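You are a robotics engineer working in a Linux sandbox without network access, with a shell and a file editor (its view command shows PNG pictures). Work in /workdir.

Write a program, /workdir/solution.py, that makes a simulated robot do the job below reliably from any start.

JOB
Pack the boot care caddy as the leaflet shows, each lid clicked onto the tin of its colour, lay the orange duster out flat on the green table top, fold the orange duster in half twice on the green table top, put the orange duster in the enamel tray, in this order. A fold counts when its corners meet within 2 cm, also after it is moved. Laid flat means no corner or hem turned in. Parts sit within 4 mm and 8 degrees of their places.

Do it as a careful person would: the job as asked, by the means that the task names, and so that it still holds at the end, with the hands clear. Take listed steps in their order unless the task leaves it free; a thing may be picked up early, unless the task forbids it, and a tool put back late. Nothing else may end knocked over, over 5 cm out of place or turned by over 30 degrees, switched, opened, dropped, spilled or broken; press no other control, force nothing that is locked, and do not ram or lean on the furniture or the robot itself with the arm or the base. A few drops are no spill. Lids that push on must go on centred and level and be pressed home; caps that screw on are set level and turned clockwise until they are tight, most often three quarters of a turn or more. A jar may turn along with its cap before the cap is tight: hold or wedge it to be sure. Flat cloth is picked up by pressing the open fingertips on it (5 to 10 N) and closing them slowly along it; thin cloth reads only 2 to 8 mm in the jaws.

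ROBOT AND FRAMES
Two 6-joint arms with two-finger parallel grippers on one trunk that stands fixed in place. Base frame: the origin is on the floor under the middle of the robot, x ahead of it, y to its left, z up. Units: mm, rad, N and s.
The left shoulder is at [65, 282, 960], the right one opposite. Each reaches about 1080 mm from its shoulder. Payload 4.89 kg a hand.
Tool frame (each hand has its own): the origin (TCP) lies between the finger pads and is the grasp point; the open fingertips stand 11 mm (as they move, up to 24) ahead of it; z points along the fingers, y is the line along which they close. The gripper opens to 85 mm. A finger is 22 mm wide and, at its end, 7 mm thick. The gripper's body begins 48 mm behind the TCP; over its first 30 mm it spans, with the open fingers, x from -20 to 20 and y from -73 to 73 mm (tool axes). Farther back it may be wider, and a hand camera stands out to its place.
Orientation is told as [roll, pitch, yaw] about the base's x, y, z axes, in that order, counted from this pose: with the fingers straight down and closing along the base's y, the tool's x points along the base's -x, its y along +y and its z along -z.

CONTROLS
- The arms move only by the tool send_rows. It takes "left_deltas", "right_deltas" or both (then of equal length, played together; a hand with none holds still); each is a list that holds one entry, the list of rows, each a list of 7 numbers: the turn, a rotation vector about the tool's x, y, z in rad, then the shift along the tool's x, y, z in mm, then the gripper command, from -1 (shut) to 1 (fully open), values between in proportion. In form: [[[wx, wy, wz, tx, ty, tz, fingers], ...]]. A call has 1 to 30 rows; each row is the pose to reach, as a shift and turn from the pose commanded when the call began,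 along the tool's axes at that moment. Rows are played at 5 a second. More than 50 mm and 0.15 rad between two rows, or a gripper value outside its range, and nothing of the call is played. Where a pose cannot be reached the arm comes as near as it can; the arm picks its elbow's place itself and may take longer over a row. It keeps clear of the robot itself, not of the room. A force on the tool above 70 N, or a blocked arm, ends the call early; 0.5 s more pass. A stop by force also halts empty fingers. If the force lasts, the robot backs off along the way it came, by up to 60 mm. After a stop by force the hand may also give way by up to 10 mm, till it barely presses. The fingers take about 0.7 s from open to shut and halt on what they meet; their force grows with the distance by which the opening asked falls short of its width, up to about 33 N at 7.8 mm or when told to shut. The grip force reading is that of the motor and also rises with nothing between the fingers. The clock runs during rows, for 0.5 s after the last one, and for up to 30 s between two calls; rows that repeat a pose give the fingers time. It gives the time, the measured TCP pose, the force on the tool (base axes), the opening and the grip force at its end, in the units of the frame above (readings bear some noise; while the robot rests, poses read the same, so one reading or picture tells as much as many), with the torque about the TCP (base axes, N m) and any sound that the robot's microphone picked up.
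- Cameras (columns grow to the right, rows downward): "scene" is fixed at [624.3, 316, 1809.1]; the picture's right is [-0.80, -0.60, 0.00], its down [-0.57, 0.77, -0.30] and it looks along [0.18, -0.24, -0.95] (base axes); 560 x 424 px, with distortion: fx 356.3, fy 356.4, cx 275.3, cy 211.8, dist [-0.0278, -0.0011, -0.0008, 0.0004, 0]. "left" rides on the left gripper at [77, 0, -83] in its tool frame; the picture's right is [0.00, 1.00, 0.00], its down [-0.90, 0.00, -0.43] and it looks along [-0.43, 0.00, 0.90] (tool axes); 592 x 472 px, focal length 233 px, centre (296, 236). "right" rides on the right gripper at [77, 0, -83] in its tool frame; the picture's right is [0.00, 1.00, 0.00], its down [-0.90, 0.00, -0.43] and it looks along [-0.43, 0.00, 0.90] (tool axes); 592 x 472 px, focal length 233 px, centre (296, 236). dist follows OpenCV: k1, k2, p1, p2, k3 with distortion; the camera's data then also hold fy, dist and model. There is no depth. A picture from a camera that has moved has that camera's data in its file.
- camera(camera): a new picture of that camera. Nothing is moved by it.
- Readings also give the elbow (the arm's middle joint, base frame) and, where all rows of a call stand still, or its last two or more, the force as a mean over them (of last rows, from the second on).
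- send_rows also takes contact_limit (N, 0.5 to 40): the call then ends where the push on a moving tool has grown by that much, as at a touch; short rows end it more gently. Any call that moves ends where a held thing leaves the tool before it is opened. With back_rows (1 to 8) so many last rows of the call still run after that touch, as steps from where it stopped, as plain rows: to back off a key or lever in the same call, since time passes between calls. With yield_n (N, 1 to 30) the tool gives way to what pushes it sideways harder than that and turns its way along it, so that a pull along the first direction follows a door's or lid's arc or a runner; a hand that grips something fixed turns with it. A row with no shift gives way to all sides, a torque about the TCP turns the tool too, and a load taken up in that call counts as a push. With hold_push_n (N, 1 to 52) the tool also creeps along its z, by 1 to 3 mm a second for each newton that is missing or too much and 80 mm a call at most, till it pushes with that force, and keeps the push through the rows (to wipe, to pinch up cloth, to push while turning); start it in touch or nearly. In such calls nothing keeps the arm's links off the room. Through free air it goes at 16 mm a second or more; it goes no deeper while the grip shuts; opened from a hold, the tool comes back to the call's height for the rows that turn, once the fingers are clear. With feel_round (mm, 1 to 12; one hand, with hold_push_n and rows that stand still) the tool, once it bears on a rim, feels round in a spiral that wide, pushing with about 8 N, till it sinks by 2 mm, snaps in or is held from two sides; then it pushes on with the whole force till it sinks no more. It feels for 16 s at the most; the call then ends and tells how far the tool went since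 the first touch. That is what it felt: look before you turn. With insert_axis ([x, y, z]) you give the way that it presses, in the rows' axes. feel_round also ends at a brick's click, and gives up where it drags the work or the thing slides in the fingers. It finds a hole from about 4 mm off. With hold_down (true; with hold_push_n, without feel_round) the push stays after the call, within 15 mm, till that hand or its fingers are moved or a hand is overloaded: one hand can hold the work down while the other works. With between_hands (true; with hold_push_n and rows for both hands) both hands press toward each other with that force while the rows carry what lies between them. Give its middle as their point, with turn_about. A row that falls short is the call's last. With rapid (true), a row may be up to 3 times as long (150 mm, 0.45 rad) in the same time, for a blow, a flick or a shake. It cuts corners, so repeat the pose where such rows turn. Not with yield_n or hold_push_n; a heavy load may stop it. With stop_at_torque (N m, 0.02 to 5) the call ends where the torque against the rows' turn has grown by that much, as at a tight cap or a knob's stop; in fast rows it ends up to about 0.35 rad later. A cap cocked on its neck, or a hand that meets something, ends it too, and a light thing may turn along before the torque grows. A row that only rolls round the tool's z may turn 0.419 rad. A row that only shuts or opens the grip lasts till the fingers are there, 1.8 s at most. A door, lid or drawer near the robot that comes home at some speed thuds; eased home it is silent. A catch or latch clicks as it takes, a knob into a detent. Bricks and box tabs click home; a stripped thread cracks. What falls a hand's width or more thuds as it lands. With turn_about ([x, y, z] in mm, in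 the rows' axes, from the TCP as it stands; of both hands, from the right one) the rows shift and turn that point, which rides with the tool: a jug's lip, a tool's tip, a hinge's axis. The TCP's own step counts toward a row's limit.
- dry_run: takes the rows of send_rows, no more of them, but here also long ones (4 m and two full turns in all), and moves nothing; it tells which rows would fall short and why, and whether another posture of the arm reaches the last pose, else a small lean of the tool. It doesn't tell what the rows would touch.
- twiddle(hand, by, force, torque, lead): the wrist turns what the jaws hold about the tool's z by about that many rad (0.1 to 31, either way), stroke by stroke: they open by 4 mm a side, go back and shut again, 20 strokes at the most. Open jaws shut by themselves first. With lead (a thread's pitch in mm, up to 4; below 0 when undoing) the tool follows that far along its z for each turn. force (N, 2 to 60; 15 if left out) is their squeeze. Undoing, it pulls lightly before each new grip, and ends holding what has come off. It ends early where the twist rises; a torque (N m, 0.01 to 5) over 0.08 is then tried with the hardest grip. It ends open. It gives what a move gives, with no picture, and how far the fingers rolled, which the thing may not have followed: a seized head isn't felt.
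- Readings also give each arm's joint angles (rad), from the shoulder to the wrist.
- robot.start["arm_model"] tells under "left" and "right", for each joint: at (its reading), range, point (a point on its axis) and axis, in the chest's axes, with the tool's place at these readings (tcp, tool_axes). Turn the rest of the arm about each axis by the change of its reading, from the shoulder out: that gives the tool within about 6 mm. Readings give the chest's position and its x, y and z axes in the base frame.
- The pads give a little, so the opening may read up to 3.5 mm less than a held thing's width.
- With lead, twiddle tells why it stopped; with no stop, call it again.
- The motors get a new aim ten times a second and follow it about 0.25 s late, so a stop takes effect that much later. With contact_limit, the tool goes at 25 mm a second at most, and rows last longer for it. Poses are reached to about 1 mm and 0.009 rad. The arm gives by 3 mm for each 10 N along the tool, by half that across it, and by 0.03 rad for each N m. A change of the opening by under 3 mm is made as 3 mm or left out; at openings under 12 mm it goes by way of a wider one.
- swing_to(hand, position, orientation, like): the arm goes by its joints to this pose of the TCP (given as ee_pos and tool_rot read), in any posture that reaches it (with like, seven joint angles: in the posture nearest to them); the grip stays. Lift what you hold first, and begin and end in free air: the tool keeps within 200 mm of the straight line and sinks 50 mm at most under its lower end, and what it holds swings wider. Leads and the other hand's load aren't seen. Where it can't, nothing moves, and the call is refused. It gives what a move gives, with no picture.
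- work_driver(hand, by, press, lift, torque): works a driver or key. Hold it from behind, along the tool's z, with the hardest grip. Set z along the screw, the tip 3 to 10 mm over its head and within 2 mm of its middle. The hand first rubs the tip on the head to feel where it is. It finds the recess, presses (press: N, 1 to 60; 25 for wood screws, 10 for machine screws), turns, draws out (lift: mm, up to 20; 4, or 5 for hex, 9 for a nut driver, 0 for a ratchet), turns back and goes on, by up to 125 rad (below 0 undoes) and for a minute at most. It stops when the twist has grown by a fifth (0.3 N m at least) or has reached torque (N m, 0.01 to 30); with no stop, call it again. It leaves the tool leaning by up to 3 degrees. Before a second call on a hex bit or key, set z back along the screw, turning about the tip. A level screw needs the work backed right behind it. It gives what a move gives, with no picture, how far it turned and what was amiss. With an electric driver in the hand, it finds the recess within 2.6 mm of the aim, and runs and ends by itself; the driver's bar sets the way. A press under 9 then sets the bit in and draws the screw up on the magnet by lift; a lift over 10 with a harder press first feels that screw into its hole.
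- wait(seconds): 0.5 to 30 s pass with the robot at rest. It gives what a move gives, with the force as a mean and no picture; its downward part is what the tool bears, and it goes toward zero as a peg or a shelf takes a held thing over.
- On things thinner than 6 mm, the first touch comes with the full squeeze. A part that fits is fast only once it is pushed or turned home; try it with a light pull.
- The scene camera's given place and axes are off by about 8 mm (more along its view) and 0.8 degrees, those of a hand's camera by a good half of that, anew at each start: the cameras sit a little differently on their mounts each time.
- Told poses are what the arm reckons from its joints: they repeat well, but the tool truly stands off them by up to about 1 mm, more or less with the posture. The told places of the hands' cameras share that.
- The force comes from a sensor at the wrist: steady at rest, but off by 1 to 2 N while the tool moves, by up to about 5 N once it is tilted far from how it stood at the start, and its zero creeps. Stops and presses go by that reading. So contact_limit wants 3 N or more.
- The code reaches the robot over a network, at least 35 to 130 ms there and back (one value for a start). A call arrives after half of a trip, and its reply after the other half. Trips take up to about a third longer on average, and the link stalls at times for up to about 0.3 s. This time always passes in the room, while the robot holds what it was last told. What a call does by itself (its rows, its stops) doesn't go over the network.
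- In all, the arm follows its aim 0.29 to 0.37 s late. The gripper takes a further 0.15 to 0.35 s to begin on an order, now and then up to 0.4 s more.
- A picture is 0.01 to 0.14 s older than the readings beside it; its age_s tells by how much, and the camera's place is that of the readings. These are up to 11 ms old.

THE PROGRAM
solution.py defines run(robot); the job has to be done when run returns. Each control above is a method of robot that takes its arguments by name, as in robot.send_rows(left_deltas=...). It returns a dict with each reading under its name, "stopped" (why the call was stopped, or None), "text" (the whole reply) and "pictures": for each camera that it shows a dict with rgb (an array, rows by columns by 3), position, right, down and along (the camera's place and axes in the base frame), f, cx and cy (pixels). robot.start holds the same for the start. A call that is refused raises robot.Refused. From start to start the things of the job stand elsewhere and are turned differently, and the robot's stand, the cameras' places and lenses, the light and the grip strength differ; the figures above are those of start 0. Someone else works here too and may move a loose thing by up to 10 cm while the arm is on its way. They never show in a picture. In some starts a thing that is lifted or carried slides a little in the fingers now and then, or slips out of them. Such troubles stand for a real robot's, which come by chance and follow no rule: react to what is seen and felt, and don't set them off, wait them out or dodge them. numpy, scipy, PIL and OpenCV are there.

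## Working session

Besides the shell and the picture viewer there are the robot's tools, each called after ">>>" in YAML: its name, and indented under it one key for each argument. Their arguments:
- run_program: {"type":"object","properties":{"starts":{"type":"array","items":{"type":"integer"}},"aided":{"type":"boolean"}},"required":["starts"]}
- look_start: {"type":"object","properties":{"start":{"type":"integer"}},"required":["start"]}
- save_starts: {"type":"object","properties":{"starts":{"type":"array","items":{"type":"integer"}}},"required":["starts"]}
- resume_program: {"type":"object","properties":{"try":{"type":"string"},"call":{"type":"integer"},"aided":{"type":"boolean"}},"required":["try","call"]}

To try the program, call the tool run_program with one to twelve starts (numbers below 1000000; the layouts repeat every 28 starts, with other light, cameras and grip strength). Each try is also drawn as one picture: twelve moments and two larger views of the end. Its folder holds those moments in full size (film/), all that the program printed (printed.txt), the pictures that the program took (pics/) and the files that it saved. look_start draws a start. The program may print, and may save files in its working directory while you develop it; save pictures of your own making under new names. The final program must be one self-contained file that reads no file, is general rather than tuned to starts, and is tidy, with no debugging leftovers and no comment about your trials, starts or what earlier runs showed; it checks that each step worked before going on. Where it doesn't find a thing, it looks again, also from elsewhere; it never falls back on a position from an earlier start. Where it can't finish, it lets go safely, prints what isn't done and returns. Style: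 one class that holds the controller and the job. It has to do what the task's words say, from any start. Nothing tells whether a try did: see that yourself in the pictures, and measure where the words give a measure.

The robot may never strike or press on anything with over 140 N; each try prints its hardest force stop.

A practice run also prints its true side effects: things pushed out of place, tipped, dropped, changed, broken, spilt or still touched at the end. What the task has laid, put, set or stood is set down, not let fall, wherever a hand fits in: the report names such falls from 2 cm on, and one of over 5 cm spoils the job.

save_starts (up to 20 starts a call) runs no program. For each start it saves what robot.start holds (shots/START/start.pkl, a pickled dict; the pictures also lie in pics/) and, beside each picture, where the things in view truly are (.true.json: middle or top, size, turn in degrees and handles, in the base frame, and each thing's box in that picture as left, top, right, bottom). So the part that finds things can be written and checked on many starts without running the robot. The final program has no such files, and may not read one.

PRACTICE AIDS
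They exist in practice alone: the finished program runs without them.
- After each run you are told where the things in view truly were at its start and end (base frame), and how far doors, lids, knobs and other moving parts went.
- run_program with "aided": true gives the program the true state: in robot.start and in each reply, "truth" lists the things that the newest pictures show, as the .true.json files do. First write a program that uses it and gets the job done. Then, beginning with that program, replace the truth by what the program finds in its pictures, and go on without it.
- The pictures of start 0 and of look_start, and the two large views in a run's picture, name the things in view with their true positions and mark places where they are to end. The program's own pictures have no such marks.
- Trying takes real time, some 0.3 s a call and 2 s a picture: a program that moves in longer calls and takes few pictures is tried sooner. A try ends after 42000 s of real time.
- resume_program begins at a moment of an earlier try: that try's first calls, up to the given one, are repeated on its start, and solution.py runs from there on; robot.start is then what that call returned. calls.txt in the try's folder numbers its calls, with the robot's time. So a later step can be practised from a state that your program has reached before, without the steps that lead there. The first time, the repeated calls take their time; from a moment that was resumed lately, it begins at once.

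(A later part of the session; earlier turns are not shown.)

```bash
cd /workdir && cat src/a_head.py src/e_caddy.py src/y_run.py
```

```text
"""Packs the boot care caddy, then flattens and folds the duster and lays it in the tray."""
import itertools
import re
from types import SimpleNamespace

import cv2
import numpy as np
from scipy import ndimage
from scipy.optimize import least_squares
from scipy.spatial.transform import Rotation

TABLE, TABLE_DEPTH = 740.0, 520.0
UP = np.array([0.0, 0.0, 1.0])
DOWNWARD = np.diag([-1.0, 1.0, -1.0])
SIDE, OTHER = {"left": 1, "right": -1}, {"left": "right", "right": "left"}
LENS = np.array([77.0, 0.0, -83.0])

# Half length, half width and height of each shape, whose frame sits in the middle of its foot.
SIZE = {"caddy": (125, 58, 26), "tin": (25, 25, 34), "lid": (28.5, 28.5, 12),
        "brush": (48, 14, 34), "bottle": (14, 14, 75), "tray": (100, 95, 25)}
# Where the foot of each part belongs in the caddy's frame, in the order of the leaflet.
SEATS = {"black tin": (-92, 22, 12), "red tin": (-24, 22, 12), "green tin": (44, 22, 12),
         "black lid": (-92, 22, 38), "red lid": (-24, 22, 38), "green lid": (44, 22, 38),
         "black brush": (-62, -35, 12), "yellow brush": (62, -35, 12), "oil bottle": (103, 22, 12)}
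# Height of the fingertips over the foot of a part when it is gripped.
GRIP_HEIGHT = {"tin": 18, "lid": 2, "brush": 19, "bottle": 27}
CADDY, TRAY = "wooden caddy", "white tray"
# The length of the duster's side, and how far from the sides its corners are held.
SHEET, INSET = 300.0, 16.0
# How often the duster is looked at and worked on before it is given up.
ROUNDS = 40
# The bottle's outline as radius and height, from its foot to the top of its cap.
BOTTLE = np.array([(0, 0.9), (14, 0.9), (14, 15.3), (14, 44), (13.8, 51), (8.8, 62.5), (8.8, 73.6), (0, 73.6)])


def unit(v):
    return v / np.maximum(np.linalg.norm(v, axis=-1, keepdims=True), 1e-9)


def turn(vector):
    return Rotation.from_rotvec(vector).as_matrix()


def spin(angle):
    return turn(angle * UP)


def wrap(angle):
    return (angle + np.pi) % (2 * np.pi) - np.pi


def snap(angle, base, parts=4):
    """The nearest to an angle of the headings that divide the circle into equal parts, starting at base."""
    return angle + wrap(parts * (base - angle)) / parts


def heading(v):
    return np.arctan2(v[1], v[0])


def ramp(x, low, high):
    return np.clip((x - low) / (high - low), 0, 1)


def toward(angle):
    return np.array([np.cos(angle), np.sin(angle)])


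def patch(xs, ys):
    """Points that cover a level rectangle."""
    return np.array(list(itertools.product(np.linspace(*xs, 7), np.linspace(*ys, 7))))


def depth_in(rim, place):
    """How far a place lies within an outline."""
    return cv2.pointPolygonTest(rim.astype(np.float32), tuple(map(float, place)), True)


def at(xy, z):
    return np.array([xy[0], xy[1], z], float)


def shape_of(name):
    return name.split()[-1]


def circle(radius, z, count, centre=(0, 0)):
    """Points on a level circle, with their tangents."""
    angles = (np.arange(count) + 0.5) * 2 * np.pi / count
    out = np.stack([np.cos(angles), np.sin(angles), 0 * angles], 1)
    return at(centre, z) + radius * out, np.cross(UP, out)


def stretch(a, b, count):
    """Points along a straight edge, short of its ends, with their tangents."""
    a, b = np.asarray(a, float), np.asarray(b, float)
    share = (np.arange(count)[:, None] + 1) / (count + 1)
    return a + share * (b - a), np.tile(unit(b - a), (count, 1))


def rectangle(half_x, half_y, z, gap, centre=(0, 0)):
    """The four sides of a level rectangle, counter-clockwise."""
    corners = [at(centre, z) + (sx * half_x, sy * half_y, 0) for sx, sy in ((-1, -1), (1, -1), (1, 1), (-1, 1))]
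    return [stretch(a, b, max(4, int(np.linalg.norm(b - a) / gap)))
            for a, b in zip(corners, corners[1:] + corners[:1])]


def distance_to(shape, points, hollow=False):
    """Signed distance from points, given in a shape's frame, to its bounding solid or to the walls of that."""
    half_x, half_y, height = SIZE[shape]
    if half_x == half_y:
        radius = np.interp(points[..., 2], *BOTTLE[4:7].T[::-1]) if shape == "bottle" else half_x
        sides = [np.hypot(points[..., 0], points[..., 1]) - radius]
    else:
        sides = [abs(points[..., 0]) - half_x, abs(points[..., 1]) - half_y]
    if hollow:
        sides = [abs(np.max(sides, 0) + 6) - 6]
    sides = np.stack(sides + [abs(points[..., 2] - height / 2) - height / 2])
    return np.linalg.norm(np.maximum(sides, 0), axis=0) + np.minimum(sides.max(0), 0)


def outline(name, eye):
    """Edges of a thing as seen from eye: points, tangents and whether they brighten outward."""
    shape, edges = shape_of(name), []
    if shape == "lid":
        edges = [(*circle(16.75, 12, 36), 1), (*circle(20.3, 12, 36), -1)]
    elif shape == "tin":
        far = np.linalg.norm(eye) > 170
        edges = [(*circle(24.6, 34, 48), -1)] + [(*circle(22.15, 34, 48), 1)] * int(far and name != "green tin")
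    elif name == "black brush":
        edges = [(*side, 0) for side in rectangle(46.7, 13.2, 33.8, 4) for _ in range(3 if side[1][0, 1] else 1)]
    elif shape == "brush":
        for top, low in zip(rectangle(47.5, 13.7, 33.3, 4), rectangle(47.7, 14, 20, 4)):
            facing = np.cross(top[1][0], UP) @ (eye - top[0][0]) > 0
            side = top if not facing else (low[0][::2], low[1][::2])
            edges += [(*side, 0)] * (3 if side[1][0, 1] else 1)
    elif shape == "tray":
        for top, low in zip(rectangle(100, 95, 25, 8), rectangle(100, 95, 1, 8)):
            points, tangents = low if np.cross(top[1][0], UP) @ (eye - top[0][0]) > 0 else top
            edges += [(points[2:-2], tangents[2:-2], -1)]
    elif shape == "caddy":
        for top, low in zip(rectangle(125.2, 58.2, 26, 6), rectangle(125, 58, 0, 12)):
            facing = np.cross(top[1][0], UP) @ (eye - top[0][0]) > 0
            edges += [(*top, 0)] + [(*low, 0)] * int(facing)
        for part, seat in SEATS.items():
            if shape_of(part) == "brush":
                edges += [(*side, 0) for side in rectangle(48.8, 14.85, 26, 6, seat)]
            elif shape_of(part) != "lid":
                radius = SIZE[shape_of(part)][0] * 1.012 + 0.35
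                edges += [(*circle(radius, 26, int(radius * 1.2), seat), 0)]
    else:
        rim, tangents = circle(1, 0, 28)
        facing = []
        for (r0, z0), (r1, z1) in zip(BOTTLE, BOTTLE[1:]):
            facing.append((z1 - z0) * (rim @ eye - r0) - (r1 - r0) * (eye[2] - z0) > 0)
            limb = (r0 + (r1 - r0) * (eye[2] - z0) / (z1 - z0)) / np.hypot(*eye[:2]) if z1 > z0 else 2
            for side in (-1, 1) if abs(limb) < 1 else ():
                out = spin(heading(eye) + side * np.arccos(limb))[:, 0]
                edges += [(*stretch(r0 * out + z0 * UP, r1 * out + z1 * UP, int((z1 - z0) / 3)), 0)]
        for (r, z), below, above in zip(BOTTLE[1:], facing, facing[1:]):
            shown = (below != above) | (below & (z in BOTTLE[[2, 3, 5], 1]))
            edges += [((r * rim + z * UP)[shown], tangents[shown], 0)]
    points, tangents = (np.concatenate([edge[k] for edge in edges]) for k in (0, 1))
    return points, tangents, np.concatenate([np.full(len(edge[0]), edge[2]) for edge in edges])


def fingertip(width):
    """How far the fingertips stand ahead of the TCP at this opening."""
    return np.sqrt(57.0 ** 2 - (width / 2 - 5) ** 2) - 31.9


def hand_hulls(width):
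    """Corners of convex pieces that together cover the gripper, in the tool frame."""
    tip, half = fingertip(width), width / 2
    pieces = [[(11, half, tip), (11, half + 7, tip), (11, half, tip - 38), (11, half + 11, tip - 33)],
              [(14, half + 2, tip - 38), (14, half + 24, tip - 33), (20, half, tip - 46),
               (20, 8, -58), (14, half + 30, tip - 52), (14, max(half + 31, 50), -62)]]
    hulls = [np.array([(sx * x, side * y, z) for x, y, z in piece for sx in (-1, 1)], float)
             for piece in pieces for side in (-1, 1)]
    return hulls + [np.array(list(itertools.product((-30, 30), (-36, 36), (-70, -54))), float)]


def tool_axes(yaw, pitch=0.0):
    """Fingers down, the camera's side facing away from yaw; pitch leans the fingertips toward yaw."""
    return spin(yaw) @ turn((0, -pitch, 0)) @ DOWNWARD


def pointing(direction, lean):
    """The rotation vector that leans downward fingers so far toward a heading."""
    return lean * np.cross(at(toward(direction), 0), UP)


def split(axes):
    """The level rotation vector and the yaw that make up a tool's orientation."""
    sideways = np.cross(-UP, axes[:, 2])
    lean = unit(sideways) * np.arctan2(np.linalg.norm(sideways), -axes[2, 2])
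    return lean, heading(-(turn(-lean) @ axes)[:, 0])


def compose(outer, inner):
    return outer[0] + outer[1] @ inner[0], outer[1] @ inner[1]


def invert(pose):
    return -pose[0] @ pose[1], pose[1].T


def raised(pose, by):
    return pose[0] + by * UP, pose[1]


class Job:
    """The controller and the job."""

    # ---------------------------------------------------------------- packing the caddy

    def seat(self, name):
        return compose(self.things[CADDY], (np.array(SEATS[name], float), np.eye(3)))

    @staticmethod
    def hold(shape, pitch, shift):
        """The tool's pose in the frame of a part that it grips at this pitch, so far from its middle."""
        axes = tool_axes(0, pitch)
        tip = np.array([shift + 6 * np.tan(pitch), 0, GRIP_HEIGHT[shape] + 11 * abs(np.sin(pitch))])
        return tip - fingertip(2 * SIZE[shape][1]) * axes[:, 2], axes

    def best_turn(self, name, pose, hold, spare, lift, rolls=(0,)):
        """The turn of a part about its upright axis, and its roll, that suit the hand best at this pose."""
        hand, shape = self.packer, shape_of(name)
        others = {other: place for other, place in self.things.items() if other != name}
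        best = None
        for yaw in np.radians(np.arange(0, 360, 180 if shape == "brush" else 12)):
            for roll in rolls:
                twist = spin(yaw) @ turn((roll, 0, 0))
                tool = compose((pose[0], pose[1] @ twist), hold)
                if self.reaches(hand, tool, 3) and self.reaches(hand, raised(tool, lift), 3):
                    room = self.room(tool, 2 * SIZE[shape][1] + spare, others)
                    cost = (160 * abs(roll) + 1.5 * abs(self.posture(hand, tool)[2])
                            - 0.4 * min(room, 15) - 5 * min(room - 1.5, 0))
                    if best is None or cost < best.cost:
                        best = SimpleNamespace(cost=cost, twist=twist, roll=roll, room=room, tool=tool)
                    break
        return best

    def plan(self, name):
        """Chooses how to hold a part so that the hand reaches, and has room at, both ends of its way."""
        shape = shape_of(name)
        rolls = np.radians(sorted(np.arange(-18, 19, 1.5), key=abs)) if shape == "brush" else (0,)
        pitches = np.radians(sorted(np.arange(-30, 31, 5), key=abs))
        best = None
        for pitch, shift in itertools.product(pitches, (0, -12, 12, -24, 24) if shape == "brush" else (0,)):
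            cost = 20 * abs(pitch) + 0.1 * abs(shift)
            if best and cost - 10 > best.cost:
                continue
            hold = self.hold(shape, pitch, shift)
            put = self.best_turn(name, self.seat(name), hold, 5, 28, rolls)
            take = put and self.best_turn(name, self.things[name], hold, 12, 40, rolls[:13])
            if take and (best is None or cost + put.cost + take.cost < best.cost):
                best = SimpleNamespace(cost=cost + put.cost + take.cost, hold=hold, put=put, take=take)
        return best

    def take(self, name):
        """Picks a part up from the table; gives the plan by which it is held."""
        hand, shape = self.packer, shape_of(name)
        width, height = 2 * SIZE[shape][1], SIZE[shape][2]
        for _ in range(4):
            if name not in self.things and not self.search(name):
                return None
            plan, before = self.plan(name), self.things[name]
            if plan is None:
                return None
            opening = width + np.clip(8 + plan.take.room, 7, 16)
            over = raised(plan.take.tool, 92 - GRIP_HEIGHT[shape])
            self.travel(hand, over, over[0][2], opening=opening, settle=2)
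            if not self.update(self.look(hand), before[0], 170, name):
                self.search(name)
                continue
            plan = self.plan(name)
            if plan is None or np.linalg.norm(self.things[name][0] - before[0]) > 25:
                continue
            tool = plan.take.tool
            opening = width + np.clip(8 + plan.take.room, 7, 16)
            self.travel(hand, raised(tool, max(height, 34) + 8 - GRIP_HEIGHT[shape]), over[0][2] - 3,
                        opening=opening, settle=1)
            if not self.move(hand, tool, contact_limit=5):
                self.grip(hand, 0)
                if abs(self.width(hand) - width + 0.5) < 3:
                    return plan
                self.grip(hand, opening)
            self.move(hand, raised(self.pose(hand), 80))
        return None

    def holds(self, name):
        return abs(self.width(self.packer) - 2 * SIZE[shape_of(name)][1] + 0.5) < 4

    def carry_height(self, name, goal):
        """The level of a carried part's foot that takes it and the hand over all that stands on its way."""
        start, level = self.pose(self.packer)[0], TABLE + 62
        for other, (position, _) in self.things.items():
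            gap = min(np.linalg.norm((start + share * (goal - start) - position)[:2]) for share in np.linspace(0, 1, 30))
            if other != name and gap < 130:
                level = max(level, position[2] + SIZE[shape_of(other)][2] + 12)
        return level

    def see_in_hand(self, view, name, held):
        """Where a held part sits in the tool's frame, as it may have slid or tipped between the pads."""
        tool = self.pose(self.packer)
        expected = compose(tool, held)
        lengthwise, closing, upright = expected[1].T

        def shift(direction, size):
            return (*size * direction, 0, 0, 0)

        def tip(size):
            return (*np.cross(upright * SIZE[shape_of(name)][2], size * closing), *size * closing)

        firm = self.fit(view, name, expected, [shift(lengthwise, 2.5)], slight=[shift(closing, 2)])
        loose = [self.fit(view, name, expected, [shift(lengthwise, size), shift(upright, size), tip(0.03 * size)],
                          slight=[shift(closing, 2)]) for size in (3, 7, 14)]
        fit = min(filter(None, loose), key=lambda fit: fit.error, default=None)
        self.dbg_hand(name, view, firm, fit, expected)  #DBG
        if firm and (fit is None or firm.error < fit.error + (0.35 if name == "black brush" else 0.15)):
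            fit = firm
        return compose(invert(tool), fit.pose) if fit and fit.support > 0.6 else None

    def see_caddy(self, view, others):
        """Brings the caddy's pose up to date from a view; tells how far it had moved."""
        before = self.things[CADDY]
        fit = self.fit(view, CADDY, before, self.level_freedoms("caddy", 6), others)
        if not fit or fit.support < 0.7:
            fit = self.detect(view, [CADDY], before[0], 260).get(CADDY)
        self.dbg_caddy(view, fit)  #DBG
        if not fit or fit.support < 0.7:
            return None
        self.things[CADDY] = fit.pose
        self.things.update({name: self.seat(name) for name in self.packed})
        return np.linalg.norm(fit.pose[0] - before[0]) + 100 * np.linalg.norm(fit.pose[1][:, 0] - before[1][:, 0])

    def over_seat(self, name, plan, held, height):
        """The tool pose that has a held part's foot so high over its seat, as upright as the arm can make it."""
        position, axes = self.seat(name)
        planned = axes @ plan.put.twist @ plan.hold[1]
        tipped = Rotation.from_matrix(axes @ plan.put.twist @ held[1].T @ planned.T).as_rotvec()
        for share in (1, 0.75, 0.5, 0.25, 0) if np.linalg.norm(tipped) > 0.05 else (0,):
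            tool = turn(share * tipped) @ planned
            pose = position - tool @ held[0], tool
            if self.reaches(self.packer, raised(pose, 20)):
                break
        return raised(pose, height)

    def sight_seat(self, name, plan, held):
        """Hovers over a part's seat until the caddy is seen to stand still; gives how the part is held."""
        hand = self.packer
        for attempt in range(5):
            seat = self.seat(name)[0]
            over = self.over_seat(name, plan, held, TABLE + 62 - seat[2])
            level = self.carry_height(name, seat) + plan.hold[0][2]
            self.travel(hand, over, level, settle=2)
            for rise in (0, 70, 160):
                if rise:
                    self.move(hand, raised(over, rise), settle=2)
                if not self.holds(name):
                    return None
                view = self.look(hand)
                held = held if rise else self.see_in_hand(view, name, held) or held
                others = {other: pose for other, pose in self.things.items() if other != CADDY}
                moved = self.see_caddy(view, {**others, name: compose(self.pose(hand), held)})
                if moved is not None:
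                    break
            if moved is None or moved < 12:
                break
        return held

    def set_in(self, name, plan, held, insist):
        """Lowers a part held so into its seat; if it insists, it feels for the seat where the part meets the rim."""
        hand, home = self.packer, self.over_seat(name, plan, held, 0)
        depth = 8 if shape_of(name) == "lid" else 14

        def proud():
            return self.pose(hand)[0][2] - home[0][2] > depth / 2

        for _ in range(2):
            self.move(hand, raised(home, depth + 4 + 14 * abs(plan.put.roll)), settle=1)
        self.move(hand, raised(home, -3), contact_limit=6)
        self.dbg('touch', name, self.pose(hand)[0] - home[0])  #DBG
        if insist and proud() and self.holds(name):
            self.press(hand, 10, 3)
            self.dbg('pushed', name, self.pose(hand)[0] - home[0])  #DBG
        if insist and proud() and self.holds(name):
            self.press(hand, 12, 5, feel_round=5)
            self.dbg('felt', name, self.pose(hand)[0] - home[0])  #DBG
            self.move(hand, raised(self.pose(hand), home[0][2] - 3 - self.pose(hand)[0][2]), contact_limit=6)
            self.dbg('touch', name, self.pose(hand)[0] - home[0])  #DBG
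        if proud():
            self.move(hand, raised(self.pose(hand), 8))
        return not proud()

    def put(self, name, plan):
        """Carries the held part to its seat, sets it in and lets go. A part that seems to have slid in the fingers
        is first tried as it was taken, and one that will not go in is set back on the table."""
        hand, shape = self.packer, shape_of(name)
        held = taken = invert(plan.hold)
        origin = self.things.pop(name)
        for attempt in range(3):
            held = self.sight_seat(name, plan, held)
            if held is None:
                self.things[name] = origin
                return False
            slid = np.linalg.norm(held[0] - taken[0])
            guesses = [(held, True)]
            if slid > 2.5 and not attempt:
                guesses = [(taken, False), (held, True)] if slid < 10 else [(taken, True)]
            seated = any(self.set_in(name, plan, *guess) for guess in guesses)
            if seated:
                break
        else:
            self.things[name], above = origin, raised(plan.take.tool, 20)
            self.travel(hand, above, self.carry_height(name, origin[0]) + plan.hold[0][2], settle=1)
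            self.move(hand, raised(above, -30), contact_limit=5)
        self.grip(hand, 2 * SIZE[shape][1] + np.clip(3 + plan.put.room, 5, 10))
        self.move(hand, raised(self.pose(hand), 30 if shape == "lid" else 60))
        return seated

    def click(self, name):
        """Presses a lid home on its tin with the shut fingertips."""
        hand, axes = self.packer, self.pose(self.packer)[1]
        lowest = fingertip(0) * axes[:, 2] - 9 * np.clip(10 * axes[2, 0], -1, 1) * axes[:, 0]
        top = self.seat(name)[0] + SIZE["lid"][2] * UP - lowest, axes
        self.move(hand, raised(top, 25), opening=0, settle=3)
        self.move(hand, raised(top, -3), contact_limit=5)
        self.dbg('on lid', name, self.pose(hand)[0] - top[0])  #DBG
        for _ in range(2):
            if not self.snapped():
                self.press(hand, 52, 8)
                self.dbg('pressed', name, self.pose(hand)[0] - top[0])  #DBG
        self.move(hand, raised(top, 50))
        return self.snapped()

    def snapped(self):
        return any("snap" in sound or "click" in sound for sound in self.heard)

    def sits(self, name):
        """Looks whether a part stands in its seat, from a second side if the first leaves doubt."""
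        others = {other: pose for other, pose in self.things.items() if other != CADDY}
        for twist in (0.0, 0.9):
            view = self.look_at(self.packer, self.seat(name)[0] + 20 * UP, 190, twist, opening=85)
            self.see_caddy(view, {**others, name: self.seat(name)})
            seat = self.seat(name)
            fit = self.fit(view, name, seat, self.level_freedoms(shape_of(name), 2), others)
            self.dbg_sits(name, view, fit, others)  #DBG
            if (fit and fit.support > (0.5 if shape_of(name) == "bottle" else 0.65) and np.linalg.norm(fit.pose[0] - seat[0]) < 5
                    and self.colour_match(view, name, fit.pose, others) > 0.5):
                return True
        return False

    def pack(self):
        """Packs the parts in the leaflet's order. One that was felt to go in but is not seen there counts
        as packed only if it is nowhere on the table."""
        for name in SEATS:
            felt = False
            for _ in range(4):
                plan = self.take(name)
                self.dbg_plan(name, plan)  #DBG
                if felt and name not in self.things:
                    print(f"The {name} went into its seat but could not be made out there.")
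                    break
                self.heard.clear()
                felt = plan and self.put(name, plan) and (shape_of(name) != "lid" or self.click(name) or self.click(name))
                if felt and self.sits(name):
                    break
            else:
                return False
            self.packed.append(name)
            self.things[name] = self.seat(name)
        return True


    # ---------------------------------------------------------------- the job

    def run(self):
        steps = ["pack the caddy", "lay the duster flat", "fold it once", "fold it again", "put it in the tray"]
        done = 0
        try:
            if self.survey() and self.pack():
                done = 1 + self.finish_duster()
            self.put_down()
            for hand in SIDE:
                self.park(hand)
        except (RuntimeError, self.robot.Refused) as trouble:
            print("Stopped:", trouble)
        print("Not done: " + ", ".join(steps[done:]) if steps[done:] else "The job is done.")


def run(robot):
    Job(robot).run()
```

```bash
cd /workdir && cp -r src src_ctx13 && cat src/b_motion.py src/c_vision.py
```

```text
    def __init__(self, robot):
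        self.robot = robot
        self.state = dict(robot.start)
        self.opening = {hand: 85.0 for hand in SIDE}
        self.table_colour, self.mount, self.calibrated = {}, {}, set()
        self.heard = []
        self.things, self.packed = {}, []
        self.table = None
        self.packer = "left"
        self.pinched = {}
        self.largest, self.tried = 0.0, []
        self.ground = self.bench = self.duster = self.loose = None
        self.lifts, self.misses = itertools.count(), 0

    # ---------------------------------------------------------------- moving

    def pose(self, hand):
        axes = Rotation.from_euler("xyz", self.state[hand + "_tool_rot"]).as_matrix() @ DOWNWARD
        return np.array(self.state[hand + "_ee_pos"], float), axes

    def width(self, hand):
        return float(np.clip(self.state[hand + "_width"], 0, 85))

    def force(self, hand):
        return np.array(self.state[hand + "_contact_force"], float)

    def shoulder(self, hand):
        return np.array(self.state["chest position"]) + (60, 420 * SIDE[hand], 0)

    def posture(self, hand, pose):
        """The stretch from shoulder to wrist, the arm's heading and the wrist's roll and bend for a tool pose."""
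        position, axes = pose
        x, y, z = position - 242 * axes[:, 2] - self.shoulder(hand)
        radius = np.sqrt(max(x * x + y * y - 133.5 ** 2, 1))
        bearing = np.arctan2(y, x) + SIDE[hand] * np.arctan2(133.5, radius)
        cos, sin = np.cos(bearing), np.sin(bearing)
        link = axes.T @ (-sin, cos, 0)
        link = np.array([-link[1], link[0], 0]) / max(np.hypot(link[0], link[1]), 1e-6)
        offset = 100 * axes @ link
        out = offset[0] * cos + offset[1] * sin
        reach = np.hypot(radius - out, z - offset[2])
        forearm = np.arccos(np.clip((reach ** 2 + 392 ** 2 - 425 ** 2) / (2 * 392 * reach), -1, 1))
        bend = np.arctan2(radius - out, z - offset[2]) + forearm + np.arctan2(offset[2], out)
        return reach, bearing, np.arctan2(link[1], -link[0]), bend

    def reaches(self, hand, pose, margin=0):
        reach, _, roll, bend = self.posture(hand, pose)
        return 170 < reach < 811 - margin and abs(roll) < 2.75 and bend < 4.68

    def limbs(self, hand, pose):
        """Balls that cover the forearm, wrist and hand at a tool pose, as centres and radii."""
        position, axes = pose
        bearing = spin(self.posture(hand, pose)[1])
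        inward = -SIDE[hand] * bearing[:, 1]
        link = unit(np.cross(axes[:, 2], bearing[:, 1])) * np.sign(-axes[2, 2])
        third = position - 242 * axes[:, 2]
        second = third - 100 * link
        first = second - 127 * inward
        span = first - self.shoulder(hand)
        length = min(np.linalg.norm(span), 816)
        along = (length ** 2 + 425 ** 2 - 392 ** 2) / (2 * length)
        elbow = (self.shoulder(hand) + along * unit(span)
                 + np.sqrt(max(425 ** 2 - along ** 2, 0)) * np.cross(unit(span), bearing[:, 1]))
        pieces = [(elbow, first, 46), (first - 20 * inward, second, 48), (second - 20 * link, third, 48),
                  (third - 20 * axes[:, 2], position - 80 * axes[:, 2], 48),
                  (position + axes @ (0, -35, -40), position + axes @ (0, 35, -40), 25),
                  (position + axes @ (40, 0, -110), position + axes @ LENS, 32)]
        return (np.concatenate([np.linspace(a, b, 8) for a, b, _ in pieces]),
                np.repeat([radius for *_, radius in pieces], 8))

    def gap(self, poses):
        """The room between the two arms at these tool poses; a hand without one stays where it is."""
        (left, left_radii), (right, right_radii) = (self.limbs(hand, poses.get(hand) or self.pose(hand)) for hand in SIDE)
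        return (np.linalg.norm(left[:, None] - right, axis=-1) - left_radii[:, None] - right_radii).min()

    def passable(self, tracks):
        """Tells whether the arms keep clear of each other along these tracks."""
        least = min(12, self.gap({}) - 3)
        return all(self.gap({hand: row[:2] for hand, row in zip(tracks, rows)}) >= least for rows in zip(*tracks.values()))

    def dodge(self, hand, track):
        """A free hand's track, bent round the other arm where it is high enough; it ends as near to its goal as it can."""
        rows = [(*self.pose(hand), track[0][2])] + track
        for size, angle in itertools.product((45, 90, 160, 260), (0, 0.8, -0.8, 1.6, -1.6, 2.4, -2.4)):
            offset = at(size * toward(SIDE[hand] * (np.pi / 2 + angle)), 0)
            poses = self.route(hand, [(position + ramp(position[2] - TABLE, 45, 130) * offset, axes) for position, axes, _ in rows], 49)
            if self.passable({hand: poses}) and all(
                    pose[0][2] < TABLE + 50 or not self.table or self.room(pose, 85, self.things) > 0 for pose in poses):
                back = self.path(hand, poses[-1], track[-1][:2], 25)
                poses += itertools.takewhile(lambda pose: self.gap({hand: pose}) > 16, back)
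                self.P('dodge', hand, size, angle, poses[-1][0] - track[-1][0])  #DBG
                return [(*pose, track[-1][2]) for pose in poses + poses[-1:] * 2]
        raise RuntimeError("the arms would meet")

    def path(self, hand, start, goal, step=45.0):
        """Poses from start to goal, turning the way round that the wrist allows."""
        (lean0, yaw0), (lean1, yaw1) = split(start[1]), split(goal[1])
        (bearing0, roll0), (bearing1, roll1) = self.posture(hand, start)[1:3], self.posture(hand, goal)[1:3]
        likely = wrap(bearing1 - bearing0) - (roll1 - roll0)
        swing = likely + wrap(yaw1 - yaw0 - likely)
        count = int(max(np.linalg.norm(goal[0] - start[0]) / step,
                        np.hypot(swing, np.linalg.norm(lean1 - lean0)) / 0.135)) + 1
        poses = []
        for share in np.arange(1, count + 1) / count:
            position = start[0] + share * (goal[0] - start[0])
            axes = turn(lean0 + share * (lean1 - lean0)) @ tool_axes(yaw0 + share * swing)
            poses.append((position, axes))
        return poses

    def within_reach(self, hand, pose):
        """The pose, drawn toward the shoulder as far as the arm needs."""
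        inward = unit((self.shoulder(hand) - pose[0]) * (1, 1, 0))
        for _ in range(3):
            pose = pose[0] + inward * max(self.posture(hand, pose)[0] - 812, 0), pose[1]
        return pose

    def subdivide(self, tracks):
        """The tracks, with rows put in wherever a step is longer than the robot takes."""
        fine = {hand: [(*self.pose(hand), None)] for hand in tracks}
        for rows in zip(*tracks.values()):
            steps = [(*done[-1][:2], row[0] - done[-1][0], Rotation.from_matrix(row[1] @ done[-1][1].T).as_rotvec(), row[2])
                     for done, row in zip(fine.values(), rows)]
            count = 1 + int(max(max(np.linalg.norm(step[2]) / 49.5, np.linalg.norm(step[3]) / 0.147) for step in steps))
            for done, (position, axes, shift, twist, opening) in zip(fine.values(), steps):
                done += [(position + share * shift, turn(share * twist) @ axes, opening) for share in np.arange(1, count + 1) / count]
        return {hand: track[1:] for hand, track in fine.items()}

    def play(self, tracks, **options):
        """Plays each hand's list of (position, axes, opening); tells why it stopped early, if it did.
        It goes on where only cloth that was not meant to be held has left the fingers."""
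        count = max(map(len, tracks.values()))
        tracks = self.subdivide({hand: track + track[-1:] * (count - len(track)) for hand, track in tracks.items()})
        if not self.passable(tracks):
            if options or any(hand in self.pinched for hand in tracks):
                raise RuntimeError("the arms would meet")
            return any([self.play({hand: self.dodge(hand, track)}) for hand, track in tracks.items()])
        origins, count = {hand: self.pose(hand) for hand in SIDE}, max(map(len, tracks.values()))
        for first in range(0, count, 30):
            deltas = {}
            for hand, track in tracks.items():
                rows, (origin, frame) = track[first:first + 30], origins[hand]
                deltas[hand + "_deltas"] = [[[*Rotation.from_matrix(frame.T @ axes).as_rotvec().tolist(),
                                              *((position - origin) @ frame).tolist(), 2 * opening / 85 - 1]
                                             for position, axes, opening in rows]]
                origins[hand], self.opening[hand] = rows[-1][:2], rows[-1][2]
            self.state.update(self.robot.send_rows(**deltas, **options))
            self.heard += [line for line in self.state["text"].splitlines() if line.startswith("heard")]
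            brushed = re.search(r"row (\d+).*left the tool", self.state["text"])
            if brushed and self.bench and not self.pinched and first + int(brushed[1]) < count:
                return self.play({hand: track[first + int(brushed[1]):] for hand, track in tracks.items()}, **options)
            if self.state["stopped"]:
                break
        return self.state["stopped"]

    def route(self, hand, goals, step=45.0):
        poses = [self.pose(hand)]
        for goal in goals:
            poses += self.path(hand, poses[-1], goal, step)
        rows = poses[:1]
        for pose in poses[1:]:
            rows += self.path(hand, rows[-1], self.within_reach(hand, pose), 49.0)
        return rows[1:]

    def move(self, hand, *goals, opening=None, step=45.0, settle=0, **options):
        opening = self.opening[hand] if opening is None else float(opening)
        track = [(*pose, opening) for pose in self.route(hand, goals, step)]
        return self.play({hand: track + track[-1:] * settle}, **options)

    def grip(self, hand, opening, rows=2):
        return self.play({hand: [(*self.pose(hand), float(opening))] * rows})

    def travel(self, hand, goal, height, **options):
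        """Goes to a pose with the TCP no lower than height while it moves sideways."""
        here = self.pose(hand)
        goals = [raised(here, height - here[0][2])] if here[0][2] < height - 2 else []
        goals += [raised(goal, height - goal[0][2])] if goal[0][2] < height - 2 else []
        return self.move(hand, *goals, goal, **options)

    def press(self, hand, force, rows, **options):
        """Pushes straight down with this force."""
        position, axes = self.pose(hand)
        return self.play({hand: [(position, axes, self.opening[hand])] * rows},
                         hold_push_n=force, insert_axis=(-UP @ axes).tolist(), **options)

    def park(self, hand):
        """Takes a hand out of the way, high up in front of its own shoulder."""
        place = at(self.shoulder(hand) + (400, 0, 0), TABLE + 290)
        if np.linalg.norm(self.pose(hand)[0] - place) > 20:
            self.travel(hand, (place, tool_axes(0)), TABLE + 160)

    def room(self, pose, opening, things):
        """How much room the hand has at a pose, from these things and from the leaflets behind the table."""
        hulls = hand_hulls(opening)
        local = np.concatenate([((hull[:, None] + hull) / 2)[np.triu_indices(len(hull))] for hull in hulls] + [[LENS]])
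        points = pose[0] + local @ pose[1].T
        girth = np.where(np.arange(len(points)) == len(points) - 1, 30, 0)
        gaps = [self.table.back - 35 + 0.25 * (points[:, 2] - TABLE) - points @ self.table.axes[:, 1]]
        gaps += [distance_to(shape_of(name), (points - position) @ axes, name == TRAY) for name, (position, axes) in things.items()
                 if np.linalg.norm(position[:2] - pose[0][:2]) < 130 + SIZE[shape_of(name)][0]]
        return (np.min(gaps, 0) - girth).min()

    # ---------------------------------------------------------------- pictures

    def prepare(self, camera, picture):
        """Turns a picture into a view, with its colours measured against the green of the table."""
        rgb = cv2.GaussianBlur(np.asarray(picture["rgb"], np.float32), (0, 0), 0.7) + 8
        sample = rgb[::3, ::3].reshape(-1, 3)
        red, blue = (np.log(sample[:, k] / sample[:, 1]) for k in (0, 2))
        green = (red + blue < -0.2) & (red < -0.06) & (blue < 0.03) & (sample[:, 1] > 50)
        if green.sum() > 300:
            self.table_colour[camera] = np.median(sample[green], 0)
        image = (rgb / self.table_colour.get(camera, (120, 150, 125))).astype(np.float32)
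        log = np.log(image)
        view = SimpleNamespace(
            camera=camera, image=image, lens=picture,
            tone=np.dstack([log[..., 0] - log[..., 1], log[..., 2] - log[..., 1], log[..., 1]]),
            slopes=[cv2.Sobel(image, cv2.CV_32F, 1 - k, k, scale=1 / 8) for k in (0, 1)],
            hands={hand: (*self.pose(hand), self.width(hand)) for hand in SIDE})
        self.aim(view)
        return view

    def camera_pose(self, view, mount):
        axes = np.array([view.lens[key] for key in ("right", "down", "along")], float).T
        return np.array(view.lens["position"], float) + axes @ mount[:3], axes @ turn(mount[3:])

    def aim(self, view):
        """Places a view's camera by what is known of its mount, and masks its own gripper."""
        view.eye, view.axes = self.camera_pose(view, self.mount.get(view.camera, np.zeros(6)))
        hidden = np.zeros(view.image.shape[:2], np.uint8)
        if view.camera in SIDE:
            position, axes, width = view.hands[view.camera]
            for hull in hand_hulls(width):
                pixels = self.project(view, position + hull @ axes.T)
                cv2.fillConvexPoly(hidden, cv2.convexHull(pixels.round().astype(np.int32)), 1)
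            margin = 9 if view.camera in self.calibrated else 25
            hidden = cv2.dilate(hidden, cv2.getStructuringElement(cv2.MORPH_ELLIPSE, (margin, margin)))
        hidden[:2] = hidden[-2:] = hidden[:, :2] = hidden[:, -2:] = 1
        view.free = 1 - hidden.astype(np.float32)

    def project(self, view, points, camera=None):
        eye, axes = camera or (view.eye, view.axes)
        local = (points - eye) @ axes
        depth = np.maximum(local[..., 2], 5)
        x, y = np.clip(local[..., 0] / depth, -9, 9), np.clip(local[..., 1] / depth, -9, 9)
        lens = view.lens
        if "dist" in lens:
            k1, k2, p1, p2, k3 = lens["dist"]
            r = np.minimum(x * x + y * y, 2)
            gain = 1 + r * (k1 + r * (k2 + r * k3))
            x, y = (x * gain + 2 * p1 * x * y + p2 * (r + 2 * x * x),
                    y * gain + 2 * p2 * x * y + p1 * (r + 2 * y * y))
        return np.stack([lens["cx"] + lens["f"] * x, lens["cy"] + lens.get("fy", lens["f"]) * y], -1) - 0.5

    @staticmethod
    def sample(image, pixels):
        grid = pixels.reshape(-1, pixels.shape[-2], 2).astype(np.float32)
        values = cv2.remap(image, grid, None, cv2.INTER_LINEAR)
        return values.reshape(pixels.shape[:-1] + image.shape[2:])

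    @staticmethod
    def grid(centre, reach, step):
        """Level places around a centre, indexed by x and then y."""
        offsets = np.arange(-int(reach / step), int(reach / step) + 1) * step
        return np.stack(np.meshgrid(centre[0] + offsets, centre[1] + offsets, indexing="ij"), -1)

    def plan_view(self, view, places, z, image=None):
        """What a view shows at these places on the level z, and where it shows anything."""
        pixels = self.project(view, np.dstack([places, np.full(places.shape[:2], z)]))
        return self.sample(view.tone if image is None else image, pixels), self.sample(view.free, pixels) > 0.99

    @staticmethod
    def likeness(tone, colour):
        """From 0 to 1, how well tones fit a named colour."""
        red, blue, light = tone[..., 0], tone[..., 1], tone[..., 2]
        tests = {
            "table": lambda: ramp(red, 0.11, 0.05) * ramp(red, -0.25, -0.15) * ramp(abs(blue), 0.16, 0.09),
            "green": lambda: ramp(red, 0.07, 0.0),
            "red": lambda: ramp(red, 0.22, 0.3) * ramp(blue, -0.06, 0.03),
            "black": lambda: (ramp(red, 0.04, 0.09) * ramp(blue, 0.03, 0.08) * ramp(red - blue, 0.2, 0.1)
                              * ramp(light, 0.15, 0.0)),
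            "yellow": lambda: ramp(red, 0.08, 0.14) * ramp(red, 0.5, 0.4) * ramp(light, -0.15, 0.0)
                              * ramp(red - blue + 0.5 * light, 0.2, 0.28) * ramp(red - blue, 0.06, 0.12),
            "pale": lambda: ramp(red, 0.04, 0.09) * ramp(red, 0.42, 0.32) * ramp(light, 0.02, 0.12),
            "orange": lambda: ramp(red, 0.25, 0.38) * ramp(blue, 0.08, -0.02),
            "cloth": lambda: (ramp(red - blue + 0.3 * np.minimum(light, 0), 0.3, 0.44) * ramp(red, 0.1, 0.2)
                              * ramp(blue, 0.03, -0.07)),
            "sheen": lambda: ramp(red, 0.17, 0.23) * ramp(blue, 0.02, -0.02) * ramp(light, -0.04, 0.02),
            "brown": lambda: ramp(red, 0.3, 0.45) * ramp(light, 0.1, -0.1),
            "white": lambda: ramp(red, 0.05, 0.1) * ramp(blue, -0.02, 0.05) * ramp(light, -0.05, 0.1)}
        return tests[colour]()

    # ---------------------------------------------------------------- fitting shapes to edges

    def in_sight(self, view, points, others):
        """Which points lie in the picture, with neither the gripper nor one of the others before them."""
        shown = self.sample(view.free, self.project(view, points)) > 0.99
        rays = points + unit(view.eye - points) * np.arange(4, 100, 4)[:, None, None]
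        for name, (position, axes) in others.items():
            shown &= distance_to(shape_of(name), (rays - position) @ axes).min(0) > 1.5
        return shown

    def contrast(self, view, pixels, normals, signs):
        """Strength of the picture's edge across the normals."""
        slope = sum(self.sample(view.slopes[k], pixels) * normals[:, k, None] for k in (0, 1))
        return np.where(signs == 0, np.linalg.norm(slope, axis=-1), 1.7 * signs * slope[..., 2])

    def fit(self, view, name, pose, freedoms, others=None, slight=()):
        """Fits a thing's pose to a view. A freedom is a shift and turn, searched that far either way;
        the slight ones are only refined."""
        position, axes = pose
        searched, freedoms = len(freedoms), np.array([*freedoms, *slight], float)
        for reach in (None, None, 3.0, 2.0, 2.0):
            local, tangents, signs = outline(name, (view.eye - position) @ axes)
            shown = self.in_sight(view, position + local @ axes.T, others or {})
            if shown.sum() < (35 if name == CADDY else 14):
                return None
            local, tangents, signs = local[shown], tangents[shown], signs[shown]
            arms = local @ axes.T
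            pixels = self.project(view, position + arms)
            along = unit(self.project(view, position + arms + tangents @ axes.T) - pixels)
            normals = np.stack([-along[:, 1], along[:, 0]], 1)
            motions = np.array([freedom[:3] + np.cross(freedom[3:], arms) for freedom in freedoms])
            if reach is None:
                trials = np.array(list(itertools.product(np.linspace(-1, 1, 9), repeat=searched)))
                moved = self.project(view, position + arms + np.tensordot(trials, motions[:searched], 1))
                merit = np.sqrt(ramp(self.contrast(view, moved, normals, signs), 0.02, 0.3)).mean(1)
                change = trials[np.argmax(merit - 0.004 * (trials ** 2).sum(1))] @ freedoms[:searched]
                freedoms = freedoms / 2.5
            else:
                steps = np.arange(-reach - 0.5, reach + 0.75, 0.5)
                profile = self.contrast(view, pixels + steps[:, None, None] * normals, normals, signs)
                peak = (profile[1:-1] >= profile[:-2]) & (profile[1:-1] > profile[2:])
                best = 1 + np.argmax(peak * profile[1:-1] * np.exp(-(steps[1:-1, None] / reach) ** 2), 0)
                before, top, after = (profile[best + k, np.arange(len(best))] for k in (-1, 0, 1))
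                offsets = steps[best] + np.clip(0.25 * (after - before) / (2 * top - before - after + 1e-9), -1, 1)
                trust = ramp(top, 0.025, 0.12) * peak.any(0)
                rates = np.sum((self.project(view, position + arms + motions) - pixels) * normals, -1).T
                amounts = np.zeros(len(freedoms))
                for _ in range(6):
                    weights = trust / (1 + ((offsets - rates @ amounts) / 0.6) ** 2)
                    amounts = np.linalg.solve(rates.T * weights @ rates + 0.02 * np.eye(len(amounts)),
                                              rates.T * weights @ offsets)
                change = amounts @ freedoms
            position, axes = position + change[:3], turn(change[3:]) @ axes
        errors = abs(offsets - rates @ amounts)
        agree = ramp(top, 0.025, 0.06) * peak.any(0) * ramp(errors, 1.6, 0.8)
        return SimpleNamespace(pose=(position, axes), support=agree.mean(), shown=shown.mean(), view=view,
                               local=local, normals=normals, pixels=pixels + offsets[:, None] * normals,
                               trust=trust, error=np.mean(np.minimum(errors, 2) * trust + 1 - trust))

    @staticmethod
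    def level_freedoms(shape, reach):
        half_x, half_y, _ = SIZE[shape]
        freedoms = [(reach, 0, 0, 0, 0, 0), (0, reach, 0, 0, 0, 0)]
        return freedoms + [(0, 0, 0, 0, 0, reach / half_x)] * (half_x != half_y)

    def colour_match(self, view, name, pose, others):
        """How well the colours where a thing is thought to be are its own."""
        colour, shape = name.split()
        eye = (view.eye - pose[0]) @ pose[1]
        if shape == "caddy":
            patches = [("orange", stretch((-120, -12, 26), (120, -12, 26), 20)[0])]
        elif shape == "lid":
            patches = [(colour, np.concatenate([circle(radius, 12, 12)[0] for radius in (6, 12, 25)]))]
        elif shape == "tin":
            patches = [(colour.replace("green", "pale"), np.concatenate([circle(r, 34, 12)[0] for r in (7, 16)]))]
        elif shape == "brush":
            patches = [(colour, np.concatenate([side[0] for side in rectangle(42, 7, 34, 7)]))]
        else:
            near = [spin(heading(eye) + angle)[:, 0] for angle in np.linspace(-0.8, 0.8, 7)]
            patches = [("black", circle(5, 75, 8)[0]), ("brown", 12.5 * np.array(near) + 54 * UP)]
        matches = []
        for colour, local in patches:
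            points = pose[0] + local @ pose[1].T
            shown = self.in_sight(view, points, others)
            tones = self.sample(view.tone, self.project(view, points))
            matches.append(self.likeness(tones, colour)[shown].mean() if shown.any() else 0)
        return min(matches)

    # ---------------------------------------------------------------- finding things

    @staticmethod
    def peaks(score, floor, count, spacing):
        spots = np.argwhere((score == ndimage.maximum_filter(score, spacing)) & (score > floor))
        return sorted(map(tuple, spots), key=lambda spot: -score[spot])[:count]

    def guess_rings(self, view, shape, centre, reach):
        """Likely places of the white ring of a lid or the bright rim of a tin."""
        radius, step = {"lid": 19.0, "tin": 23.7}[shape], 1.5
        places = self.grid(centre, reach, step)
        blue, shown = self.plan_view(view, places, TABLE + SIZE[shape][2], np.ascontiguousarray(view.image[..., 2]))
        blue[~shown] = np.nan
        ridges = []
        for out in circle(1, 0, 20)[0]:
            inner, ring, outer = (np.roll(blue, tuple(np.round(-out[:2] * (radius + k) / step).astype(int)), (0, 1))
                                  for k in (-4.5, 0, 4.5))
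            ridges.append(np.nan_to_num(ramp(ring - np.maximum(inner, outer), 0, 0.15), nan=0.25))
        score = cv2.GaussianBlur(np.mean(ridges, 0), (0, 0), 0.6)
        return [(score[spot], at(places[spot], TABLE), 0.0) for spot in self.peaks(score, 0.4, 8, 21)]

    def guess_blocks(self, view, name, centre, reach):
        """Likely places and headings of a thing whose top is all of one colour."""
        colour, shape = name.split()
        half_x, half_y, height = SIZE[shape]
        step, border = (5, 25) if half_x > 50 else (3, 12)
        places = self.grid(centre, reach, step)
        tone, shown = self.plan_view(view, places, TABLE + height)
        inside = self.likeness(tone, {"wooden": "orange", "green": "pale"}.get(colour, colour))
        around = self.likeness(tone, "table") / 2 + (1 - inside) / 2
        inside, around = (np.where(shown, layer, 0.35).astype(np.float32) for layer in (inside, around))
        offsets = self.grid((0, 0), np.hypot(half_x, half_y) + border, step)
        offsets = np.dstack([offsets, np.full(offsets.shape[:2], height / 2)])
        yaws, scores = np.arange(0, np.pi, np.pi / (1 if half_x == half_y else 24)), []
        for yaw in yaws:
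            beyond = distance_to(shape, offsets @ spin(yaw))
            core, rim = beyond < 0, (beyond > 2) & (beyond < border)
            scores.append(cv2.filter2D(inside, -1, core / core.sum()) * cv2.filter2D(around, -1, rim / rim.sum()))
        score, best = np.max(scores, 0), np.argmax(scores, 0)
        return [(score[spot], at(places[spot], TABLE), yaws[best[spot]]) for spot in self.peaks(score, 0.28, 4, 11)]

    def guess_bottles(self, view, centre, reach):
        """Likely places of the bottle: a small black cap over a brown shoulder."""
        places = self.grid(centre, reach, 2)
        cap, shoulder, body = (self.plan_view(view, places, TABLE + z)[0] for z in (70, 52, 25))
        black, brown = self.likeness(cap, "black"), self.likeness(shoulder, "brown")
        score = ((cv2.blur(black, (7, 7)) - 0.7 * cv2.blur(black, (19, 19))) * np.sqrt(abs(cv2.blur(brown, (13, 13))))
                 * (1 - cv2.blur(self.likeness(body, "table"), (9, 9))))
        return [(score[spot], at(places[spot], TABLE), 0.0) for spot in self.peaks(score, 0.04, 5, 11)]

    def detect(self, view, names, centre, reach):
        """Looks in a view for these things standing on the table; gives the fit of each one found."""
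        found, rings = {}, {}
        for name in sorted(names, key=lambda name: ("caddy", "lid", "tin", "brush", "bottle").index(shape_of(name))):
            shape = shape_of(name)
            others = {other: pose for other, pose in self.things.items() if other not in names}
            others.update({other: fit.pose for other, fit in found.items()})
            if shape == "bottle":
                guesses = self.guess_bottles(view, centre, reach)
            elif shape in ("caddy", "brush") or name == "green tin":
                guesses = self.guess_blocks(view, name, centre, reach)
            else:
                guesses = rings[shape] = rings.get(shape) or self.guess_rings(view, shape, centre, reach)
            best = 0.55
            for (_, place, yaw), flip in itertools.product(guesses, (0, np.pi) if shape == "caddy" else (0,)):
                pose = (place, spin(yaw + flip))
                if not self.on_table(place, -10):
                    continue
                if shape != "caddy" and (self.colour_match(view, name, pose, others) < 0.1 * (shape != "bottle") or any(
                        distance_to(shape_of(other), (place + 6 * UP - position) @ axes) < 5
                        for other, (position, axes) in others.items())):
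                    continue
                freedoms = self.level_freedoms(shape, {"caddy": 16, "brush": 10, "bottle": 8}.get(shape, 4))
                fit = self.fit(view, name, pose, freedoms, others)
                if fit:
                    match = self.colour_match(view, name, fit.pose, others)
                    fit.merit = fit.support * min(1, match + 0.3) * min(1, fit.shown + 0.5)
                    if match > 0.35 and fit.merit > best:
                        best, found[name] = fit.merit, fit
        return found
```

```bash
cd /workdir && cat src/d_survey.py
```

```text
    # ---------------------------------------------------------------- looking round

    def look(self, camera):
        return self.prepare(camera, self.robot.camera(camera=camera)["pictures"][camera])

    def look_at(self, hand, target, distance, twist=0.0, opening=None):
        """Takes a picture of a place from above, with the hand twisted so far from the arm's heading."""
        bearing = self.posture(hand, (target, tool_axes(0)))[1]
        outward = spin(bearing)[:, 1]
        for lean in np.radians(np.arange(0, 60, 4)):
            axes = turn(-lean * outward) @ tool_axes(bearing + twist)
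            pose = target - axes @ (distance * np.array([-0.17, 0, 0.985]) + LENS), axes
            pose = raised(pose, max(TABLE + 135 - pose[0][2], 0))
            if self.reaches(hand, pose, 5):
                break
        while self.table and self.room(pose, 85, {}) < 25:
            pose = pose[0] - 10 * self.table.axes[:, 1], pose[1]
        self.travel(hand, pose, TABLE + 135, opening=opening, settle=2)
        return self.look(hand)

    def bare_table(self, views, places):
        """Where any of the views shows the green of the table."""
        bare = np.zeros(places.shape[:2], bool)
        for view in views:
            tone, shown = self.plan_view(view, places, TABLE)
            green = shown & (self.likeness(tone, "table") > 0.8)
            bare |= ndimage.binary_opening(green, iterations=2)
        return bare

    def map_table(self, views):
        """Finds the table top as a rectangle, its second axis pointing to the back, where the caddy stands."""
        places = self.grid((700, 0), 900, 5)
        labels, count = ndimage.label(ndimage.binary_closing(self.bare_table(views, places), iterations=2))
        if not count:
            return
        spots = places[labels == 1 + np.argmax(np.bincount(labels.ravel())[1:])]
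        _, (first, second), degrees = cv2.minAreaRect(spots.astype(np.float32))
        axes = spin(np.radians(degrees + 90 * (second > first)))
        middle = np.median(spots, 0)
        behind = self.things[CADDY][0][:2] - middle if CADDY in self.things else middle
        axes = axes @ spin(np.pi * (behind @ axes[:2, 1] < 0))
        low, high = np.percentile(spots @ axes[:2, :2], (0.05, 99.95), axis=0)
        if CADDY in self.things:
            low[1] = np.percentile(spots @ axes[:2, 1], 0.7)
            high[1] = low[1] + TABLE_DEPTH
        self.table = SimpleNamespace(axes=axes, low=low, high=high, back=high[1])

    def on_table(self, place, margin=0):
        if self.table is None:
            return True
        local = (place @ self.table.axes)[:2]
        return bool(np.all(local > self.table.low - margin) and np.all(local < self.table.high + margin))

    def calibrate(self, hand, sightings):
        """Finds how a hand's camera sits on its mount from things that it saw from several sides."""
        groups = []
        for name, fit in sightings:
            group = next((g for g in groups if g[0] == name and np.linalg.norm(g[1][0].pose[0] - fit.pose[0]) < 22
                          and (name != CADDY or g[1][0].pose[1][:, 0] @ fit.pose[1][:, 0] > 0.99)), None)
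            if group:
                group[1].append(fit)
            else:
                groups.append((name, [fit]))

        def misfit(values):
            errors = [values[:3] / 20, values[3:6] / 0.04]
            for (name, fits), (dx, dy, yaw) in zip(groups, values[6:].reshape(-1, 3)):
                errors.append([0.01 * yaw])
                for fit in fits:
                    axes = spin(yaw) @ fits[0].pose[1] if name == CADDY else fit.pose[1]
                    points = fits[0].pose[0] + (dx, dy, 0) + fit.local @ axes.T
                    pixels = self.project(fit.view, points, self.camera_pose(fit.view, values[:6]))
                    errors.append(fit.trust * np.sum((pixels - fit.pixels) * fit.normals, 1))
            return np.concatenate(errors)

        start = np.concatenate([self.mount.get(hand, np.zeros(6)), np.zeros(3 * len(groups))])
        for scale in (2.0, 0.4):
            start = least_squares(misfit, start, loss="cauchy", f_scale=scale, x_scale="jac", max_nfev=15).x
        self.mount[hand] = start[:6]

    def find_caddy(self, views):
        """Goes to look at the likeliest places of the caddy until it is seen well."""
        guesses = [guess for view in views for guess in self.guess_blocks(view, CADDY, (700, 0), 700)
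                   if self.on_table(guess[1])]
        places = [guess[1] for guess in sorted(guesses, key=lambda guess: -guess[0])]
        tried = []
        for place in places[:6] + self.table_spots():
            if any(np.linalg.norm(place - other) < 90 for other in tried):
                continue
            tried.append(place)
            hand = "left" if place[1] > 0 else "right"
            view = self.look_at(hand, place, 290, opening=85)
            fits = []
            for depth in (0, -7, 7, -14, 14, -21, 21):
                self.mount[hand] = np.array([0, 0, depth, 0, 0, 0], float)
                self.aim(view)
                fits += [(fit, self.mount[hand]) for fit in self.detect(view, [CADDY], place, 300).values()]
                if fits and fits[-1][0].merit > 0.9:
                    break
            fit, self.mount[hand] = max(fits, key=lambda pair: pair[0].merit, default=(None, np.zeros(6)))
            self.aim(view)
            if fit and fit.merit > 0.68:
                self.things[CADDY] = fit.pose
                return view
        return None

    def table_spots(self):
        """Places from which the table within the arms' reach can be searched."""
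        spots = [at((x, y), TABLE) for y in range(-600, 700, 200) for x in range(350, 1000, 200)]
        return [spot for spot in spots if self.on_table(spot, 30)]

    def survey(self):
        """Finds the table, the caddy and its parts, and calibrates the camera of the hand that packs."""
        views = [self.prepare(camera, picture) for camera, picture in self.state["pictures"].items()]
        self.map_table(views)
        first = self.find_caddy(views)
        if first is None:
            return False
        hand = self.packer = "left" if self.things[CADDY][0][1] > 0 else "right"
        self.park(OTHER[hand])
        views.append(first)
        self.map_table(views)
        along, backward = self.table.axes[:, 0], self.table.axes[:, 1]
        caddy = self.things[CADDY][0]
        front = caddy + backward * (self.table.low[1] + 150 - caddy @ backward)
        inward = along * np.sign((self.table.low[0] + self.table.high[0]) / 2 - caddy @ along)
        for shift, twist in ((0, 1.4), (230, 0.0), (100, -1.4)):
            views.append(self.look_at(hand, front + shift * inward, 270, twist))
        self.map_table(views)
        own = [view for view in views if view.camera == hand]
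        for _ in range(2):
            sightings = []
            for view in own:
                self.aim(view)
                sightings += self.detect(view, [CADDY, *SEATS], front + 100 * inward + 80 * backward, 400).items()
            self.calibrate(hand, [(name, fit) for name, fit in sightings
                                  if shape_of(name) in ("caddy", "lid", "tin") and fit.merit > 0.65])
        for name, fit in sorted(sightings, key=lambda sighting: sighting[1].merit * sighting[1].shown):
            self.things[name] = fit.pose
        for name in SEATS:
            if name not in self.things:
                self.search(name)
        return True

    def update(self, view, centre, reach, wanted):
        """Brings the places of the loose parts up to date from a view; tells whether it shows the wanted one."""
        found = self.detect(view, [name for name in SEATS if name not in self.packed], centre, reach)
        for name, fit in found.items():
            if fit.shown > 0.7 if name == wanted else fit.shown > 0.9 and fit.merit > 0.75:
                self.things[name] = fit.pose
        return wanted in found and found[wanted].shown > 0.7

    def search(self, name):
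        """Looks over the table for a part, beginning where it or the caddy was last seen."""
        last = self.things.pop(name, self.things[CADDY])[0]
        spots = sorted(self.table_spots(), key=lambda spot: np.linalg.norm(spot - last))
        for spot in [at(last, TABLE)] + spots[:8]:
            if self.update(self.look_at(self.packer, spot, 270, opening=85), spot, 300, name):
                return True
        return False
```

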